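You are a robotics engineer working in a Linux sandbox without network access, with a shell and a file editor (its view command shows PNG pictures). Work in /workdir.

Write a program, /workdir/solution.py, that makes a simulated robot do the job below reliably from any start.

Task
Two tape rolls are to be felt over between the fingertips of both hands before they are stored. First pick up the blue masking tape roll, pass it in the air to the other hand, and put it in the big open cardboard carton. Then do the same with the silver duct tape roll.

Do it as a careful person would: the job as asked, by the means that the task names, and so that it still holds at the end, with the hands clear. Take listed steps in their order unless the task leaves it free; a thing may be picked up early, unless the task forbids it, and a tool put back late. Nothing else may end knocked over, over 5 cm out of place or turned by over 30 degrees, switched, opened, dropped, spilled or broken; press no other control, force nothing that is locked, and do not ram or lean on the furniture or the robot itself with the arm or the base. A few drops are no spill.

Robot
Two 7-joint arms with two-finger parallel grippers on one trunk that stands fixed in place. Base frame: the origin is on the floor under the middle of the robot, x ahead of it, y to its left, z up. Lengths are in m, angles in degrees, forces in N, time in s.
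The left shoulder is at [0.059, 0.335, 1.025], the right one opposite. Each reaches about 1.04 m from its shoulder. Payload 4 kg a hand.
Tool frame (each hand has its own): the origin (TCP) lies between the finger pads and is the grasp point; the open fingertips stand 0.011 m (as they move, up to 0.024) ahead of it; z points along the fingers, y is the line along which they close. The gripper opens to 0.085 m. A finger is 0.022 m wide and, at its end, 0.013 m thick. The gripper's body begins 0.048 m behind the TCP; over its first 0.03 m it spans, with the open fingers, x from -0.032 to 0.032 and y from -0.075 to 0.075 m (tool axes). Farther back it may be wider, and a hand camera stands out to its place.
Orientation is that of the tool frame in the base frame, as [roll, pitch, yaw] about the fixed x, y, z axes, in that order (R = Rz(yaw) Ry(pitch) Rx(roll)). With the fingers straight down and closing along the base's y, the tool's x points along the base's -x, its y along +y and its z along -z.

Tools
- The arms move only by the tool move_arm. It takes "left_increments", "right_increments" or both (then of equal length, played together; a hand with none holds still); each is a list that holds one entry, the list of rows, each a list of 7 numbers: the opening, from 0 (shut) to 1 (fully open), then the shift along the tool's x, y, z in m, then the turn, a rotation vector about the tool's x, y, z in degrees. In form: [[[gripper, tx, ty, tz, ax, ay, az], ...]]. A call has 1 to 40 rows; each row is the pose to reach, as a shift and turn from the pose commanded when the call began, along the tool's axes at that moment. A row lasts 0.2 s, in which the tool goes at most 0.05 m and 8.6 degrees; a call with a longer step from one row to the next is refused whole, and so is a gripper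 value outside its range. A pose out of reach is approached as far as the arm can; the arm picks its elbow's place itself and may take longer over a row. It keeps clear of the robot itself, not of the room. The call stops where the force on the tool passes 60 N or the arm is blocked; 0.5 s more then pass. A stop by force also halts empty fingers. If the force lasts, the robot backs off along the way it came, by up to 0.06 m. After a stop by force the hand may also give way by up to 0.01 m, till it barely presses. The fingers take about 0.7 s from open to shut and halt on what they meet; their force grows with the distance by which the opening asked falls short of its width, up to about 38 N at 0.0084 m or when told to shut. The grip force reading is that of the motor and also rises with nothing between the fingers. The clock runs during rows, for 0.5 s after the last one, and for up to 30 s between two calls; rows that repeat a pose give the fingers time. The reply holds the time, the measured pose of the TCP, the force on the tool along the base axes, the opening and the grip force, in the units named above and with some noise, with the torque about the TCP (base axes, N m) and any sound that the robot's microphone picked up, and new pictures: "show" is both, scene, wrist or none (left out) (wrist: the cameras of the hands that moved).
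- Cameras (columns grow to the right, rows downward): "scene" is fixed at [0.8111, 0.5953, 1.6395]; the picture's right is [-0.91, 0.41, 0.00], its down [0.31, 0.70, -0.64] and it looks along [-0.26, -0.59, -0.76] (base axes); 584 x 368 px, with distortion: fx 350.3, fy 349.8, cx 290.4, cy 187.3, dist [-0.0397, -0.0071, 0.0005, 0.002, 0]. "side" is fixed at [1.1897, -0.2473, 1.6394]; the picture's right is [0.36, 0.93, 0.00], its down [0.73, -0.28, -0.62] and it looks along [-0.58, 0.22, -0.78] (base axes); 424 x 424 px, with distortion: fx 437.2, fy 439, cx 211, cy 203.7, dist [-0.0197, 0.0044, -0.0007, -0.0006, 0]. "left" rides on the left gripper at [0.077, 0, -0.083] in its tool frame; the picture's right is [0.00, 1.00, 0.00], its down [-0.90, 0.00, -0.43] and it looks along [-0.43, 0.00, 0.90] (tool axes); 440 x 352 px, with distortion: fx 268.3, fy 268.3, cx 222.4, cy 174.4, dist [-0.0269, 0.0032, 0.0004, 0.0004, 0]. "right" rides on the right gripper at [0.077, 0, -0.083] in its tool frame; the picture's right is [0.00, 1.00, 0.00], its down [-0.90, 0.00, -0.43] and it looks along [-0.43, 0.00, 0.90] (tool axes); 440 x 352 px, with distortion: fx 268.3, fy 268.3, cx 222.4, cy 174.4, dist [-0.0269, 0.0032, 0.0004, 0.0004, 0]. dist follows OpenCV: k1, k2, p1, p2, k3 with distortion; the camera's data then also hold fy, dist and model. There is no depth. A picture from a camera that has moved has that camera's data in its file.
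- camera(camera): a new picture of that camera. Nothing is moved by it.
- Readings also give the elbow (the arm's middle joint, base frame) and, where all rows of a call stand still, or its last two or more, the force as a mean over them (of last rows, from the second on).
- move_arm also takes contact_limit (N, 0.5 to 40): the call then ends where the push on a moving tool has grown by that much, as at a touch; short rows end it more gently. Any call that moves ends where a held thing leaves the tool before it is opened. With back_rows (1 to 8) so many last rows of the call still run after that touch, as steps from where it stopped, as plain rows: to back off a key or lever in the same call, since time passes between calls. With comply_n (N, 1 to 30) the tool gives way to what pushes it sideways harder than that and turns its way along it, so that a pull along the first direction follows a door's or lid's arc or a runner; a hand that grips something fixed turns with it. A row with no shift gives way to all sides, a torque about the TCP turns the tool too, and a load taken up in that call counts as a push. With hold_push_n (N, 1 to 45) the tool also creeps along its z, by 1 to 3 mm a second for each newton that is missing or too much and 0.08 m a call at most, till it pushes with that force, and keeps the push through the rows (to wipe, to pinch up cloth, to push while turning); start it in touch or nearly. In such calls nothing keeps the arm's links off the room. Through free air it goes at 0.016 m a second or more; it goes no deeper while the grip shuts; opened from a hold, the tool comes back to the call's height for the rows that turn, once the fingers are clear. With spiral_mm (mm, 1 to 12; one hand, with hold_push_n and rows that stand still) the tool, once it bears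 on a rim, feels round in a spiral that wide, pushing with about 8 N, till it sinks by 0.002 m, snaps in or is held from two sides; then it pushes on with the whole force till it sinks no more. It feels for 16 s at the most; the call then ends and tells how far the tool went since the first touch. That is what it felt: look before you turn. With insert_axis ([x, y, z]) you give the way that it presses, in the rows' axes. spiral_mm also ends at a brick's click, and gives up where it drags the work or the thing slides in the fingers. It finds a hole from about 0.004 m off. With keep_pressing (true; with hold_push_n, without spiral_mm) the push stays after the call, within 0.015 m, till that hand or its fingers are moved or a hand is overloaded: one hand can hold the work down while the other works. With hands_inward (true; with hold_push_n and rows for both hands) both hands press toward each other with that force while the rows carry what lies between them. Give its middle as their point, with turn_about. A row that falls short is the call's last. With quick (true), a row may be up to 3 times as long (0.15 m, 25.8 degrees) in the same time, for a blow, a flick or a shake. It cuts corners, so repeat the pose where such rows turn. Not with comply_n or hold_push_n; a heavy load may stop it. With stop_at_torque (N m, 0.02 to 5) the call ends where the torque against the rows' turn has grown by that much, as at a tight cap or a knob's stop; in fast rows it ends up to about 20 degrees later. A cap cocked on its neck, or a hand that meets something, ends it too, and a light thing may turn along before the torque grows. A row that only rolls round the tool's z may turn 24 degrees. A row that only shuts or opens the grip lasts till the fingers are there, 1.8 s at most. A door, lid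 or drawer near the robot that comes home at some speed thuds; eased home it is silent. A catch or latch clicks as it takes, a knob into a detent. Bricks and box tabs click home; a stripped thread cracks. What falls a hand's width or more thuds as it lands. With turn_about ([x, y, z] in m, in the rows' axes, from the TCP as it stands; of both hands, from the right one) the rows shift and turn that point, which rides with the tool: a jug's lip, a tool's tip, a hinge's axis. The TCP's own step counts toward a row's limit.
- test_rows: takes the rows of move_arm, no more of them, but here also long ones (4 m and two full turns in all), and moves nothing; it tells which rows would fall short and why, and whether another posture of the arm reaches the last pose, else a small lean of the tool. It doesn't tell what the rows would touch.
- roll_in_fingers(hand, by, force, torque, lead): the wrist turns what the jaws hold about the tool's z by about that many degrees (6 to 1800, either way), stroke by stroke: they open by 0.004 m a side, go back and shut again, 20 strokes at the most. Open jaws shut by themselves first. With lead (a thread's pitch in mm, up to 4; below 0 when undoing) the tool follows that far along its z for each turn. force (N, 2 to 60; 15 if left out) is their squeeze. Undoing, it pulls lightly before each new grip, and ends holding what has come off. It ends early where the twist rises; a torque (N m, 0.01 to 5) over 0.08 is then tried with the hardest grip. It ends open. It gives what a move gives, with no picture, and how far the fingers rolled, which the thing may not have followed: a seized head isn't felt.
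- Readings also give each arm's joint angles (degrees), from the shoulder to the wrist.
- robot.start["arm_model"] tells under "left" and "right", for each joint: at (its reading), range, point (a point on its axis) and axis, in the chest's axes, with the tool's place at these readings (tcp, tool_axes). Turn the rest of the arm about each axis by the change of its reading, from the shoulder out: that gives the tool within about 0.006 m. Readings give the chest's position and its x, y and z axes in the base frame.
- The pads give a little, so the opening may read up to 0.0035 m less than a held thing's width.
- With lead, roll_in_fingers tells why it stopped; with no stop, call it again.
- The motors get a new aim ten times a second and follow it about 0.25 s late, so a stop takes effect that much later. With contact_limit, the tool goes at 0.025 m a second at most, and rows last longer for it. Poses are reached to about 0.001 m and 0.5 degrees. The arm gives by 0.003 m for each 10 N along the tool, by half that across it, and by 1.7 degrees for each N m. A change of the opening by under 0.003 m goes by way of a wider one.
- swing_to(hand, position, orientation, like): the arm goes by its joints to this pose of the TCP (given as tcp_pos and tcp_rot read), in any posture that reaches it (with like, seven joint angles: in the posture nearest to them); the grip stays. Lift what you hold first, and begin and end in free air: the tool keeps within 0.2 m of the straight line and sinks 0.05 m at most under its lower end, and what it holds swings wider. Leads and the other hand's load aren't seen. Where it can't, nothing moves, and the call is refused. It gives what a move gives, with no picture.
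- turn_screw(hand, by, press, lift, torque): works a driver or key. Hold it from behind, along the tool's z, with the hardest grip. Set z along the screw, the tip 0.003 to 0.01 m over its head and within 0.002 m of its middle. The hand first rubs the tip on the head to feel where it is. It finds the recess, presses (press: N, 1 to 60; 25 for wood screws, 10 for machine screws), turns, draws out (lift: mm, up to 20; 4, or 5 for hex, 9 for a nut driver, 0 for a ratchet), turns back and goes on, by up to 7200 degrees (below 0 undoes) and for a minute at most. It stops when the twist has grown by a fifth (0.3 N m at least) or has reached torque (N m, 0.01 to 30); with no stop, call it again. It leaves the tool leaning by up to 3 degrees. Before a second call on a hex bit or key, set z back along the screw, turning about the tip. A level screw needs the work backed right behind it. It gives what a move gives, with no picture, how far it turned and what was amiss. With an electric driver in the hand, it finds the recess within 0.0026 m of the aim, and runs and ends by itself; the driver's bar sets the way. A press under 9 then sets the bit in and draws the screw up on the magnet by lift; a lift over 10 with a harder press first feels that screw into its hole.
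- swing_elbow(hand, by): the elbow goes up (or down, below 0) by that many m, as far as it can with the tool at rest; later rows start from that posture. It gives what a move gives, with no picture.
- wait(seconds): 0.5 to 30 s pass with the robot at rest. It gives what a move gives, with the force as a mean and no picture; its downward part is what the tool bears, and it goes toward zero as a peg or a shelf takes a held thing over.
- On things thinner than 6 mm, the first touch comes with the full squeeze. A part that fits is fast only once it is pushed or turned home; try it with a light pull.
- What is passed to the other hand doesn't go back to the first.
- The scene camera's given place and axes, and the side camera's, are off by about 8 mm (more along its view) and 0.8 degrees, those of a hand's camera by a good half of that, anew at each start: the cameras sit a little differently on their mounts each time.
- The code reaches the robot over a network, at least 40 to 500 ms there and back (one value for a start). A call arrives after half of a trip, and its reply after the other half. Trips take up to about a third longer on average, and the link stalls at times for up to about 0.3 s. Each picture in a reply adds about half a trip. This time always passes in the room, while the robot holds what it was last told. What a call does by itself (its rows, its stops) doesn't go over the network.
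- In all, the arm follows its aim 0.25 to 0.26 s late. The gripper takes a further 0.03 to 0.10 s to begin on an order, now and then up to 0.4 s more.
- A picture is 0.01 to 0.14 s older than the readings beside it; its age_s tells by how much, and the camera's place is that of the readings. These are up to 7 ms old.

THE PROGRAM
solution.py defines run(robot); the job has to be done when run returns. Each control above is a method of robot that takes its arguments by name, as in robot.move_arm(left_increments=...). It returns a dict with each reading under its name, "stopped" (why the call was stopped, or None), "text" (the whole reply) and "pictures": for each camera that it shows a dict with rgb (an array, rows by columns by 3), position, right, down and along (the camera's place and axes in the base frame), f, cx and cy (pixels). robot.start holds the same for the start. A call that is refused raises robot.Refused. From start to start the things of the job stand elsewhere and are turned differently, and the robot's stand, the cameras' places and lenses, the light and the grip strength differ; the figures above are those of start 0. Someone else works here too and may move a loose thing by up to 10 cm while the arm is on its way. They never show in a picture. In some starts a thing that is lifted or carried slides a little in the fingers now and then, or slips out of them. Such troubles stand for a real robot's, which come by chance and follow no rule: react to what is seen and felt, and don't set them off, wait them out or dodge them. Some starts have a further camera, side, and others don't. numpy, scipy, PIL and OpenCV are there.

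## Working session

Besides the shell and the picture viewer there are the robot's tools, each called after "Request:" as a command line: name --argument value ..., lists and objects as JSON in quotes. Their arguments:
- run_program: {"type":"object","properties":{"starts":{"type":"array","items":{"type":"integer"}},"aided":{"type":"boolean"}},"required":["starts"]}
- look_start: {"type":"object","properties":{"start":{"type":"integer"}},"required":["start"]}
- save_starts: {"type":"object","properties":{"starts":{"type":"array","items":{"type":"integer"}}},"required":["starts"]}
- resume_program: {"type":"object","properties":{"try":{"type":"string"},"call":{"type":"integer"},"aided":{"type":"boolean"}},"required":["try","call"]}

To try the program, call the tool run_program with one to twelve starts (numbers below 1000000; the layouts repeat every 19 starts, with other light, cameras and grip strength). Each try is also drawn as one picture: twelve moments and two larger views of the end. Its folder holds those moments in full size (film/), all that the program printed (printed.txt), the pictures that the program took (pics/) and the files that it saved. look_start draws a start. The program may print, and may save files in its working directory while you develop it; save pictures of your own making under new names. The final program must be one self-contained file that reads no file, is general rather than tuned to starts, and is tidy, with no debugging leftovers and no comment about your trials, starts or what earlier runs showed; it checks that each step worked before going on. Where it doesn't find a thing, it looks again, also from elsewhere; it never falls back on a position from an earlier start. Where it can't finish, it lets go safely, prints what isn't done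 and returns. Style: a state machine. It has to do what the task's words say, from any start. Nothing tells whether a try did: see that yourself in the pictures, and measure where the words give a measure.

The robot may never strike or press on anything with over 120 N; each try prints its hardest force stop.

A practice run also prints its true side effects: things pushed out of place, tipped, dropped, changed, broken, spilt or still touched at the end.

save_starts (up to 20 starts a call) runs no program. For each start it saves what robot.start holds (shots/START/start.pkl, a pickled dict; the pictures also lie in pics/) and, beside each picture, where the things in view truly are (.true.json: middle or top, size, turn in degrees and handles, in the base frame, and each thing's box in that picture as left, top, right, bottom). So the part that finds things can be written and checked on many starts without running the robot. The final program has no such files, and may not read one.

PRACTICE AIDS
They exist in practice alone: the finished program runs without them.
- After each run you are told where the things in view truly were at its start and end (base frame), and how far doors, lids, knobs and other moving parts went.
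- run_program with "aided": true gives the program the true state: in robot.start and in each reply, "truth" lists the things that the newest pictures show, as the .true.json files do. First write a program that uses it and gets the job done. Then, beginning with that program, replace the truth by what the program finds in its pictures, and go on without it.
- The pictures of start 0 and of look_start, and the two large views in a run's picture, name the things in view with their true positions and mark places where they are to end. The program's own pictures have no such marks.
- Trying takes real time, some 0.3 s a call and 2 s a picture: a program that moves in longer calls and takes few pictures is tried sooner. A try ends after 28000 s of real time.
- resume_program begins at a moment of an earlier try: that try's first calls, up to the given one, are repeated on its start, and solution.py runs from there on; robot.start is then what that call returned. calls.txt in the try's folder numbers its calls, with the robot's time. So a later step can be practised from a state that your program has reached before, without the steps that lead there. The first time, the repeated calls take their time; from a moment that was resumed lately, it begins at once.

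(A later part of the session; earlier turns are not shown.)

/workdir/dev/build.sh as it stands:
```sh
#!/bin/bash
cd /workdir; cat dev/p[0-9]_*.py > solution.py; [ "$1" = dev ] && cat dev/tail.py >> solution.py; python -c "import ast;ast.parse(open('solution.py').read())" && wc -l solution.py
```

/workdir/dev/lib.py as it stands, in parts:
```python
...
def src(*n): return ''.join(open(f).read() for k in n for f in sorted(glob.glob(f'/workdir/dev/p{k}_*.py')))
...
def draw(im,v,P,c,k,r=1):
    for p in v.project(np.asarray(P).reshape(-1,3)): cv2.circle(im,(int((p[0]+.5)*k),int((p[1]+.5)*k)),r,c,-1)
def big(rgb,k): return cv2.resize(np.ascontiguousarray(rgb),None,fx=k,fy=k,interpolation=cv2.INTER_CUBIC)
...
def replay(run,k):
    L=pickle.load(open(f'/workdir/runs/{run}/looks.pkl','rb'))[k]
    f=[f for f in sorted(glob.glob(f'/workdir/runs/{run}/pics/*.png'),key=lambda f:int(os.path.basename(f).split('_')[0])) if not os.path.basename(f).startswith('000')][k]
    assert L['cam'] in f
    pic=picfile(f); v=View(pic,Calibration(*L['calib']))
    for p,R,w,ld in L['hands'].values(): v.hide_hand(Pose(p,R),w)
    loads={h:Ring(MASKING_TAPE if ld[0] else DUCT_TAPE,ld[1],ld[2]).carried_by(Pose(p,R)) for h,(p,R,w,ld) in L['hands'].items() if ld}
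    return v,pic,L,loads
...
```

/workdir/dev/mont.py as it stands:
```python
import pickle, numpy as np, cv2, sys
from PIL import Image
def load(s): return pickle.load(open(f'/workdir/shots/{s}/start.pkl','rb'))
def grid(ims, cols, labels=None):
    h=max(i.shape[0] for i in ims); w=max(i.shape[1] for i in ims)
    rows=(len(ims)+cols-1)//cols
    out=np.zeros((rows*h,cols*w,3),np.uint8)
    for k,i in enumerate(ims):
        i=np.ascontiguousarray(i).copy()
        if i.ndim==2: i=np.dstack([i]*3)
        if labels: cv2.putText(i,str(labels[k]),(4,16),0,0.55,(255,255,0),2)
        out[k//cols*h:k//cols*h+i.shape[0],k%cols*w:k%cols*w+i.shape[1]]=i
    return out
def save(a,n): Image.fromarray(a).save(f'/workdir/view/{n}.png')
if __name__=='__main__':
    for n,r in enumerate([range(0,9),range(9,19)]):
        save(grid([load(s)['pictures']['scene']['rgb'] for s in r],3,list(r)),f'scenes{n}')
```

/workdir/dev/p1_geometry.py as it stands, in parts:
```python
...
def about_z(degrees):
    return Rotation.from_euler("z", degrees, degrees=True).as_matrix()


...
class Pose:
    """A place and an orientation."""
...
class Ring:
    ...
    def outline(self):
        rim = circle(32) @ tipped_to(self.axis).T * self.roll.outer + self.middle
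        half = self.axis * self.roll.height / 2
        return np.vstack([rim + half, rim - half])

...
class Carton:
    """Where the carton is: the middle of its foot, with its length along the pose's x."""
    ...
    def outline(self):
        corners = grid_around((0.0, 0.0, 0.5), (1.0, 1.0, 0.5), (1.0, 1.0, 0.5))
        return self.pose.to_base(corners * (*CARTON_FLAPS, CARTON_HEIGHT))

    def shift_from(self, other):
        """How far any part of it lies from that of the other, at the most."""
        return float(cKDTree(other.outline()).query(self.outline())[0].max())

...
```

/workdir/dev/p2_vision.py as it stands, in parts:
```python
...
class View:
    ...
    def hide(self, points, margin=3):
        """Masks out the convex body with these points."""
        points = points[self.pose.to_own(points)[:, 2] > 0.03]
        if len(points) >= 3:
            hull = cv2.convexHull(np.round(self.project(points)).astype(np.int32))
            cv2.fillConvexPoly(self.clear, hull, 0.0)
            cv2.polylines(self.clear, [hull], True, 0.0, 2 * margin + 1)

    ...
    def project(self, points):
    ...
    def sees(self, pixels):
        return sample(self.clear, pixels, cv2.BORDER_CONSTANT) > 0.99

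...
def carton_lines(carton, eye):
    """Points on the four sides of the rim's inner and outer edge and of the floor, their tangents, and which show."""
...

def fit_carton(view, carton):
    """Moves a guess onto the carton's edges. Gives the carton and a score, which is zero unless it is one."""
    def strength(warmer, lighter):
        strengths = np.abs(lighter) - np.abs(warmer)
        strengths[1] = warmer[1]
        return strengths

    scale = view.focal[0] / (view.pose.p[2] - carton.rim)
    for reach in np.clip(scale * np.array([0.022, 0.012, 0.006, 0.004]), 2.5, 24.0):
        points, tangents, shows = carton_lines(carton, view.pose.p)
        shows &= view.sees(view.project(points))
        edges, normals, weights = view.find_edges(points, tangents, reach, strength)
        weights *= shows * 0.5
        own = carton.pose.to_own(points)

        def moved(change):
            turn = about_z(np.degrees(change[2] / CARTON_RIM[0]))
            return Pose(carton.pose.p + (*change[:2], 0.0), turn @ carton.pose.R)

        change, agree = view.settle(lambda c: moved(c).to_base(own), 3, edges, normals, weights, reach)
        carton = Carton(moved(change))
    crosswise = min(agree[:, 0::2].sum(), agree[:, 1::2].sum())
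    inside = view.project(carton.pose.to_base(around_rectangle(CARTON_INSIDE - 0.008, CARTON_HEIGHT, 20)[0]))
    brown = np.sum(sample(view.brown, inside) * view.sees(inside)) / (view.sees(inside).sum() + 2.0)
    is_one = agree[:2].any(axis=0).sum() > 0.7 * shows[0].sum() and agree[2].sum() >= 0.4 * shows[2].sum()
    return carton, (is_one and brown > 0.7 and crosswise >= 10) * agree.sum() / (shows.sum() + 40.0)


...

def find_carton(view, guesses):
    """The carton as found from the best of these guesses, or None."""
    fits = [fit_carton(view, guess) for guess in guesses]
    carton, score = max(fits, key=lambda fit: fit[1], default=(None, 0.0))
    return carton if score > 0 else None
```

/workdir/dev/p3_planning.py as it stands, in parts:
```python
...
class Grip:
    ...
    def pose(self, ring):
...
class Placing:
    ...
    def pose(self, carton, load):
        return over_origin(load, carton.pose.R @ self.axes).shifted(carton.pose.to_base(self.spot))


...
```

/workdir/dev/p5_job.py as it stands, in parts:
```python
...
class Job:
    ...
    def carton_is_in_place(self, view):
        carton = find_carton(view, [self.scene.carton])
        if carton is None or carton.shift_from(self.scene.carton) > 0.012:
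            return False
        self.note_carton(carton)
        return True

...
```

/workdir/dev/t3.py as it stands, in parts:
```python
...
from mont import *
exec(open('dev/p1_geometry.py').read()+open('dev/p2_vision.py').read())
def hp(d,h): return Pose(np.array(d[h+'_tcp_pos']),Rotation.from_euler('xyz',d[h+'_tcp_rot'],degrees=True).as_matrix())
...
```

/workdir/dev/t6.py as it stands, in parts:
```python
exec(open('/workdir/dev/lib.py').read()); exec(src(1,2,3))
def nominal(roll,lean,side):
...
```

Request:
run_program --starts '[0,5,9,10]'

```text
start 0: the program ran to its end; ended at 373 s after 212 calls; force stops 0; side effects: none; picture: runs/008_start0/film.png
truly, at the start (base frame, m): masking tape middle [0.627, 0.144, 0.722], turned 86.0 degrees; carton top [0.664, -0.269, 0.716], turned 83.0 degrees; duct tape middle [0.673, 0.316, 0.734], turned 76.0 degrees; open cardboard box middle [0.667, -0.267, 0.785], turned 83.0 degrees
truly, at the end (base frame, m): masking tape middle [0.647, -0.202, 0.728], turned 15.0 degrees; carton top [0.664, -0.269, 0.716], turned 83.0 degrees; duct tape middle [0.679, -0.326, 0.74], turned -97.0 degrees; open cardboard box middle [0.667, -0.267, 0.785], turned 83.0 degrees
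truly, parts that move: left side wall front tab turns from 0 (shut) to 60 (open) degrees: -0 at the start, -0 to -0 on the way, -0 at the end; left side wall rear tab turns from 0 (shut) to 60 (open) degrees: -0 at the start, -0 to -0 on the way, -0 at the end; left front corner flap tab turns from 0 (shut) to 60 (open) degrees: -0 at the start, -0 to -0 on the way, -0 at the end; left side wall turns from 0 (shut) to 90 (open) degrees: 2.2 at the start, 2.2 to 2.2 on the way, 2.2 at the end; left front corner flap turns from 0 (shut) to 90 (open) degrees: 1.1 at the start, 1.1 to 1.1 on the way, 1.1 at the end; left front corner flap turns from 0 (shut) to 90 (open) degrees: 3.6 at the start, 3.6 to 3.6 on the way, 3.6 at the end; left side wall front tab turns from 0 (shut) to 60 (open) degrees: -0 at the start, -0 to -0 on the way, -0 at the end; left front corner flap tab turns from 0 (shut) to 60 (open) degrees: -0 at the start, -0 to -0 on the way, -0 at the end
The blue masking tape roll was passed and lies in the carton.
LOWER: the carton wasn't seen where it had been
LOWER: the carton wasn't seen where it had been
LOWER: the carton wasn't seen where it had been
LOWER: the carton wasn't seen where it had been
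LOWER: the carton wasn't seen where it had been
LOWER: the carton wasn't seen where it had been
LOWER: the carton wasn't seen where it had been
LOWER: the carton wasn't seen where it had been
LOWER: the carton wasn't seen where it had been
LOWER: the carton wasn't seen where it had been
The silver duct tape roll was passed and lies in the carton.
Done: both rolls were passed from hand to hand and lie in the carton.

start 5: the program ran to its end; ended at 221 s after 112 calls; force stops 0; side effects: none; picture: runs/008_start5/film.png
truly, at the start (base frame, m): masking tape middle [0.618, 0.064, 0.722], turned 144.0 degrees; carton top [0.598, -0.182, 0.716], turned -172.0 degrees; duct tape middle [0.686, 0.366, 0.734], turned -68.0 degrees; open cardboard box middle [0.596, -0.18, 0.785], turned -172.0 degrees
truly, at the end (base frame, m): masking tape middle [0.662, -0.167, 0.728], turned -14.0 degrees; carton top [0.598, -0.182, 0.716], turned -172.0 degrees; duct tape middle [0.538, -0.199, 0.74], turned -60.0 degrees; open cardboard box middle [0.596, -0.18, 0.785], turned -172.0 degrees
truly, parts that move: left front corner flap tab turns from 0 (shut) to 60 (open) degrees: -0 at the start, -0 to -0 on the way, -0 at the end; left front corner flap turns from 0 (shut) to 90 (open) degrees: 3.6 at the start, 3.6 to 3.6 on the way, 3.6 at the end; left front corner flap turns from 0 (shut) to 90 (open) degrees: 1.1 at the start, 1.1 to 1.1 on the way, 1.1 at the end; front wall turns from 0 (shut) to 90 (open) degrees: 0 at the start, 0 to 0 on the way, 0 at the end; left side wall front tab turns from 0 (shut) to 60 (open) degrees: -0 at the start, -0 to -0 on the way, -0 at the end; left side wall front tab turns from 0 (shut) to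 60 (open) degrees: -0 at the start, -0 to -0 on the way, -0 at the end; right front corner flap tab turns from 0 (shut) to 60 (open) degrees: 0.1 at the start, 0.1 to 0.1 on the way, 0.1 at the end; right front corner flap turns from 0 (shut) to 90 (open) degrees: 0 at the start, 0 to 0 on the way, 0 at the end
LOWER: the roll has shifted in the fingers
The blue masking tape roll was passed and lies in the carton.
PICK: the silver duct tape roll isn't seen where it was
LOWER: the roll has shifted in the fingers
The silver duct tape roll was passed and lies in the carton.
Done: both rolls were passed from hand to hand and lie in the carton.

start 9: the program ran to its end; ended at 205 s after 106 calls; force stops 0; side effects: none; picture: runs/008_start9/film.png
truly, at the start (base frame, m): masking tape middle [0.713, 0.175, 0.722], turned -3.0 degrees; carton top [0.72, -0.23, 0.716], turned -90.0 degrees; duct tape middle [0.762, 0.368, 0.734], turned 20.0 degrees
truly, at the end (base frame, m): masking tape middle [0.722, -0.298, 0.728], turned -168.0 degrees; carton top [0.72, -0.23, 0.716], turned -90.0 degrees; duct tape middle [0.724, -0.167, 0.74], turned -70.0 degrees; open cardboard box middle [0.717, -0.232, 0.785], turned -90.0 degrees
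truly, parts that move: left side wall turns from 0 (shut) to 90 (open) degrees: 2.2 at the start, 2.2 to 2.2 on the way, 2.2 at the end; left back corner flap turns from 0 (shut) to 90 (open) degrees: 0.1 at the start, 0.1 to 0.1 on the way, 0.1 at the end; left back corner flap tab turns from 0 (shut) to 60 (open) degrees: -0 at the start, -0 to -0 on the way, -0 at the end; left front corner flap tab turns from 0 (shut) to 60 (open) degrees: -0 at the start, -0 to -0 on the way, -0 at the end; left front corner flap turns from 0 (shut) to 90 (open) degrees: 1.1 at the start, 1.1 to 1.1 on the way, 1.1 at the end; left front corner flap turns from 0 (shut) to 90 (open) degrees: 3.6 at the start, 3.6 to 3.6 on the way, 3.6 at the end; left front corner flap tab turns from 0 (shut) to 60 (open) degrees: 0 at the start, 0 to 0 on the way, 0 at the end; left lid side flap turns from 0 (shut) to 90 (open) degrees: -0 at the start, -0 to -0 on the way, -0 at the end
LOWER: the roll has shifted in the fingers
The blue masking tape roll was passed and lies in the carton.
LOWER: the roll has shifted in the fingers
The silver duct tape roll was passed and lies in the carton.
Done: both rolls were passed from hand to hand and lie in the carton.

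start 10: the program ran to its end; ended at 203 s after 93 calls; force stops 0; side effects: none; picture: runs/008_start10/film.png
truly, at the start (base frame, m): masking tape middle [0.669, 0.023, 0.722], turned -31.0 degrees; carton top [0.67, -0.33, 0.716], turned -90.0 degrees; duct tape middle [0.735, 0.231, 0.734], turned 65.0 degrees; open cardboard box middle [0.667, -0.332, 0.785], turned -90.0 degrees
truly, at the end (base frame, m): masking tape middle [0.644, -0.265, 0.728], turned -87.0 degrees; carton top [0.67, -0.33, 0.716], turned -90.0 degrees; duct tape middle [0.69, -0.385, 0.74], turned -98.0 degrees; open cardboard box middle [0.667, -0.332, 0.785], turned -90.0 degrees
truly, parts that move: left front corner flap tab turns from 0 (shut) to 60 (open) degrees: -0 at the start, -0 to -0 on the way, -0 at the end; left front corner flap turns from 0 (shut) to 90 (open) degrees: 3.6 at the start, 3.6 to 3.6 on the way, 3.6 at the end; left front corner flap turns from 0 (shut) to 90 (open) degrees: 1.1 at the start, 1.1 to 1.1 on the way, 1.1 at the end; left side wall front tab turns from 0 (shut) to 60 (open) degrees: -0 at the start, -0 to -0 on the way, -0 at the end; left side wall front tab turns from 0 (shut) to 60 (open) degrees: -0 at the start, -0 to -0 on the way, -0 at the end; front wall turns from 0 (shut) to 90 (open) degrees: 0 at the start, 0 to 0 on the way, 0 at the end; left side wall rear tab turns from 0 (shut) to 60 (open) degrees: -0 at the start, -0 to -0 on the way, -0 at the end; left side wall turns from 0 (shut) to 90 (open) degrees: 2.2 at the start, 2.2 to 2.5 on the way, 2.2 at the end
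The blue masking tape roll was passed and lies in the carton.
The silver duct tape roll was passed and lies in the carton.
Done: both rolls were passed from hand to hand and lie in the carton.
```

```bash
cd /workdir; cat > dev/lg.sh <<'E'
#!/bin/bash
sed 's/np.float64//g; s/array//g; s/(\[/[/g; s/\])/]/g; s/  */ /g' /workdir/runs/$1/log.txt
E
chmod +x dev/lg.sh; dev/lg.sh 008_start0 | grep -v "^ t=" | cut -c1-150 | sed -n 48,75p; echo; for r in 5 9; do dev/lg.sh 008_start$r | grep -E "== (hand_off|carry|lower|recover|verify)" | sed 's/L=.*R=/R=/; s/rings.*//' ; done
```

```text
 look 30 side
 look 31 right
t=175.6 == recover L=[0.51 0.337 1.096] w=0.0463 R=[ 0.59 -0.273 1.135] w=0.0227 loads [None, ([-0.0118, 0.046 , 0.0186], 35.0)] rings {'blue': ([ 0.6
t=179.4 == carry L=[0.51 0.337 1.096] w=0.0463 R=[ 0.59 -0.273 1.135] w=0.0227 loads [None, ([-0.0118, 0.046 , 0.0186], 35.0)] rings {'blue': ([ 0.638
 look 32 right
t=183.9 == lower L=[0.51 0.337 1.096] w=0.0463 R=[ 0.697 -0.289 0.968] w=0.0227 loads [None, ([-0.0119, 0.0454, 0.0192], 35.2)] rings {'blue': ([ 0.63
 look 33 right
 look 34 right
 look 35 scene
 look 36 side
 look 37 right
t=193.5 == recover L=[0.51 0.337 1.096] w=0.0463 R=[ 0.591 -0.272 1.136] w=0.0227 loads [None, ([-0.0116, 0.0461, 0.0186], 35.2)] rings {'blue': ([ 0.
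t=197.7 == carry L=[0.51 0.337 1.096] w=0.0463 R=[ 0.591 -0.272 1.136] w=0.0227 loads [None, ([-0.0116, 0.0461, 0.0186], 35.2)] rings {'blue': ([ 0.63
 look 38 right
t=202.4 == lower L=[0.51 0.337 1.096] w=0.0463 R=[ 0.698 -0.288 0.969] w=0.0227 loads [None, ([-0.0121, 0.0455, 0.0194], 35.1)] rings {'blue': ([ 0.63
 look 39 right
 look 40 right
 look 41 scene
 look 42 side
 look 43 right
t=211.9 == recover L=[0.51 0.337 1.096] w=0.0463 R=[ 0.59 -0.274 1.136] w=0.0227 loads [None, ([-0.0117, 0.0461, 0.0186], 35.1)] rings {'blue': ([ 0.6
t=216.2 == carry L=[0.51 0.337 1.096] w=0.0463 R=[ 0.591 -0.273 1.136] w=0.0227 loads [None, ([-0.0117, 0.0461, 0.0186], 35.1)] rings {'blue': ([ 0.63
 look 44 right
t=220.9 == lower L=[0.51 0.337 1.096] w=0.0463 R=[ 0.697 -0.288 0.969] w=0.0227 loads [None, ([-0.012 , 0.0455, 0.0192], 35.2)] rings {'blue': ([ 0.63
 look 45 right
 look 46 right
 look 47 scene
 look 48 side

t=68.1 == hand_off R=[0.643 0.1 0.827] w=0.0190 loads [([-0.0059, -0.0455, 0.018 ], 35.3), ([-0.0036, -0.0457, 0.0146], 29.7)] 
t=77.0 == carry R=[0.645 0.099 0.827] w=0.0189 loads [None, ([-0.0036, -0.0457, 0.0146], 29.7)] 
t=85.2 == lower R=[ 0.645 -0.186 0.948] w=0.0189 loads [None, ([-0.0028, -0.0435, 0.0148], 30.5)] 
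t=85.2 == recover R=[ 0.645 -0.186 0.948] w=0.0189 loads [None, ([-0.0006, -0.0443, 0.0156], 26.5)] 
t=88.5 == carry R=[ 0.645 -0.187 0.948] w=0.0189 loads [None, ([-0.0006, -0.0443, 0.0156], 26.5)] 
t=90.8 == lower R=[ 0.636 -0.204 0.949] w=0.0189 loads [None, ([-0.0006, -0.0444, 0.0157], 26.7)] 
t=107.4 == verify R=[ 0.636 -0.203 0.949] w=0.0468 loads [None, None] 
t=125.8 == recover R=[ 0.512 -0.337 1.096] w=0.0468 loads [None, None] 
t=169.5 == hand_off R=[0.654 0.22 0.85 ] w=0.0222 loads [([-0.0108, -0.0449, 0.0225], 34.6), ([-0.0103, -0.045 , 0.0231], 34.6)] 
t=179.1 == carry R=[0.655 0.22 0.849] w=0.0223 loads [None, ([-0.0103, -0.045 , 0.0231], 34.6)] 
t=188.5 == lower R=[ 0.574 -0.141 0.971] w=0.0218 loads [None, ([-0.0102, -0.0439, 0.024 ], 34.0)] 
t=188.5 == recover R=[ 0.574 -0.141 0.971] w=0.0218 loads [None, ([-0.0088, -0.045 , 0.0266], 28.1)] 
t=191.9 == carry R=[ 0.574 -0.141 0.971] w=0.0218 loads [None, ([-0.0088, -0.045 , 0.0266], 28.1)] 
t=195.1 == lower R=[ 0.571 -0.166 0.974] w=0.0218 loads [None, ([-0.0089, -0.0448, 0.0267], 28.1)] 
t=211.1 == verify R=[ 0.57 -0.166 0.974] w=0.0468 loads [None, None] 
t=69.8 == hand_off R=[0.63 0.165 0.827] w=0.0210 loads [([-0.0039, 0.0461, 0.0179], 35.2), ([-0.0013, 0.0447, 0.0151], 25.3)] 
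t=80.1 == carry R=[0.63 0.165 0.826] w=0.0203 loads [None, ([-0.0013, 0.0447, 0.0151], 25.3)] 
t=89.7 == lower R=[ 0.742 -0.263 0.947] w=0.0199 loads [None, ([-0.0015, 0.0444, 0.0148], 25.5)] 
t=89.7 == recover R=[ 0.742 -0.263 0.947] w=0.0199 loads [None, ([-0.0019, 0.0458, 0.0136], 21.2)] 
t=93.0 == carry R=[ 0.742 -0.265 0.947] w=0.0199 loads [None, ([-0.0019, 0.0458, 0.0136], 21.2)] 
t=95.1 == lower R=[ 0.748 -0.261 0.947] w=0.0199 loads [None, ([-0.002 , 0.0457, 0.0137], 21.1)] 
t=111.9 == verify R=[ 0.749 -0.26 0.946] w=0.0473 loads [None, None] 
t=156.5 == hand_off R=[0.724 0.091 0.846] w=0.0228 loads [([-0.0098, -0.0455, 0.0222], 34.3), ([-0.0093, -0.0465, 0.0209], 34.6)] 
t=166.0 == carry R=[0.724 0.091 0.845] w=0.0228 loads [None, ([-0.0093, -0.0465, 0.0209], 34.6)] 
t=173.4 == lower R=[ 0.742 -0.199 0.968] w=0.0228 loads [None, ([-0.01 , -0.0472, 0.0217], 33.0)] 
t=176.2 == recover R=[ 0.738 -0.194 0.922] w=0.0224 loads [None, ([-0.0093, -0.047 , 0.0229], 29.6)] 
t=179.7 == carry R=[ 0.741 -0.199 0.968] w=0.0224 loads [None, ([-0.0093, -0.047 , 0.0229], 29.6)] 
t=182.9 == lower R=[ 0.751 -0.203 0.971] w=0.0224 loads [None, ([-0.0092, -0.047 , 0.0233], 29.4)] 
t=198.8 == verify R=[ 0.749 -0.205 0.971] w=0.0472 loads [None, None] 
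```

View /workdir/runs/008_start10/film.png

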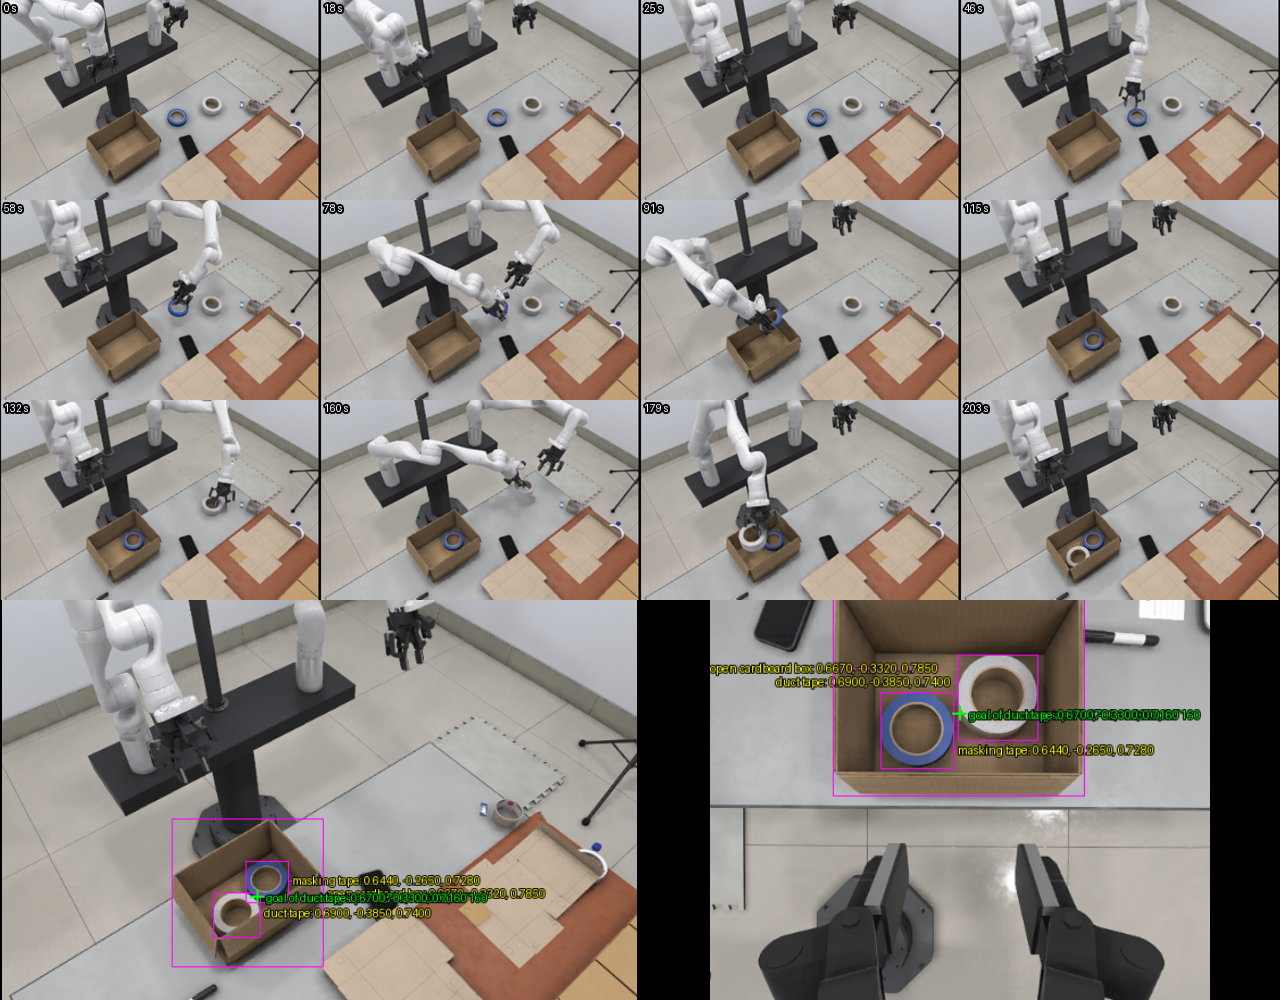

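```bash
cd /workdir; cat > /tmp/a.py <<'E'
exec(open('dev/lib.py').read()); exec(src(1,2,3))
est=Carton(Pose(np.array([.6598,-.2701,.712]),about_z(82.7))); ims=[]
for n in (33,34,39,40):
    v,pic,L,loads=replay('008_start0',n)
    v.hide(loads['right'].outline(),6)
    c,s=fit_carton(v,est)
    print(n,round(s,2),c.pose.p.round(4),np.degrees(np.arctan2(c.pose.R[1,0],c.pose.R[0,0])).round(1),round(c.shift_from(est),4), v.pose.p[2]-c.rim)
    im=big(pic['rgb'],1.5)
    P,_,sh=carton_lines(c,v.pose.p); sh&=v.sees(v.project(P)); draw(im,v,P[sh],(255,0,0),1.5,1); print(sh.sum(axis=2))
    ims.append(im)
save(grid(ims[:2],2),'a')
E
python /tmp/a.py
```

```text
33 0.67 [ 0.6613 -0.2654  0.712 ] 82.5 0.0054 0.21781110000000015
[[10  0  0 21]
 [ 9  0  0 30]
 [ 3  0  0  9]]
34 0.0 [ 0.6614 -0.2654  0.712 ] 82.6 0.0052 0.17171150000000013
[[ 0  0  3 29]
 [ 0  0  4 28]
 [ 2  0  0 14]]
39 0.67 [ 0.6604 -0.2663  0.712 ] 82.5 0.0043 0.21821037500000007
[[10  0  0 21]
 [ 9  0  0 30]
 [ 4  0  0  9]]
40 0.0 [ 0.6612 -0.2653  0.712 ] 82.6 0.0053 0.17241362500000001
[[ 0  0  3 29]
 [ 0  0  4 28]
 [ 2  0  0 14]]
```

View /workdir/view/a.png

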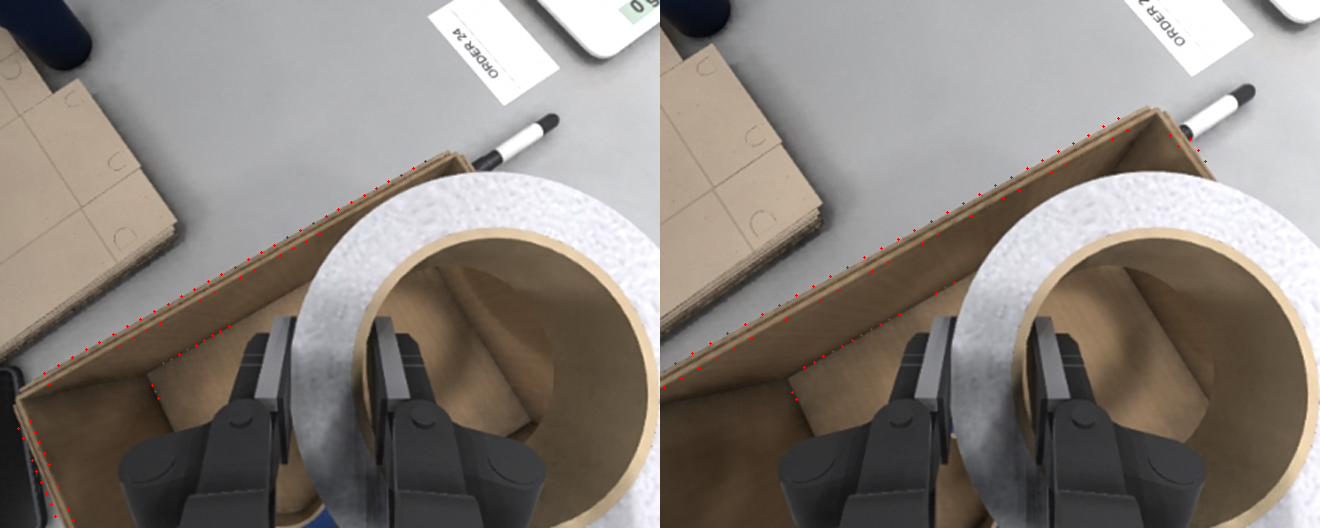

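```bash
cd /workdir; python - <<'E'
f='dev/p2_vision.py'; s=open(f).read()
s=s.replace('''def fit_carton(view, carton):
    """Moves a guess onto the carton's edges. Gives the carton and a score, which is zero unless it is one."""
''','''def fit_carton(view, carton, least):
    """Moves a guess onto the carton's edges. Gives the carton and a score, which is zero unless it is one.

    Both lengthwise and crosswise, at least so many points have to lie on edges.
    """
''')
s=s.replace('''    crosswise = min(agree[:, 0::2].sum(), agree[:, 1::2].sum())
''','''    both_ways = all(agree[:, way::2].sum() >= max(least, 0.5 * shows[:, way::2].sum() - 3) for way in (0, 1))
''')
s=s.replace('''    is_one = agree[:2].any(axis=0).sum() > 0.7 * shows[0].sum() and agree[2].sum() >= 0.4 * shows[2].sum()
    return carton, (is_one and brown > 0.7 and crosswise >= 10) * agree.sum() / (shows.sum() + 40.0)''','''    is_one = agree[:2].any(axis=0).sum() > 0.7 * shows[0].sum() and agree[2].sum() >= 0.4 * shows[2].sum() - 3
    return carton, (is_one and both_ways and brown > 0.7) * agree.sum() / (shows.sum() + 40.0)''')
s=s.replace('''def find_carton(view, guesses):
    """The carton as found from the best of these guesses, or None."""
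    fits = [fit_carton(view, guess) for guess in guesses]''','''def find_carton(view, guesses, least=20):
    """The carton as found from the best of these guesses, or None."""
    fits = [fit_carton(view, guess, least) for guess in guesses]''')
open(f,'w').write(s)
f='dev/p5_job.py'; s=open(f).read()
s=s.replace("find_carton(view, [self.scene.carton])","find_carton(view, [self.scene.carton], least=0)")
open(f,'w').write(s)
E
dev/build.sh dev
```

```text
1494 solution.py
```

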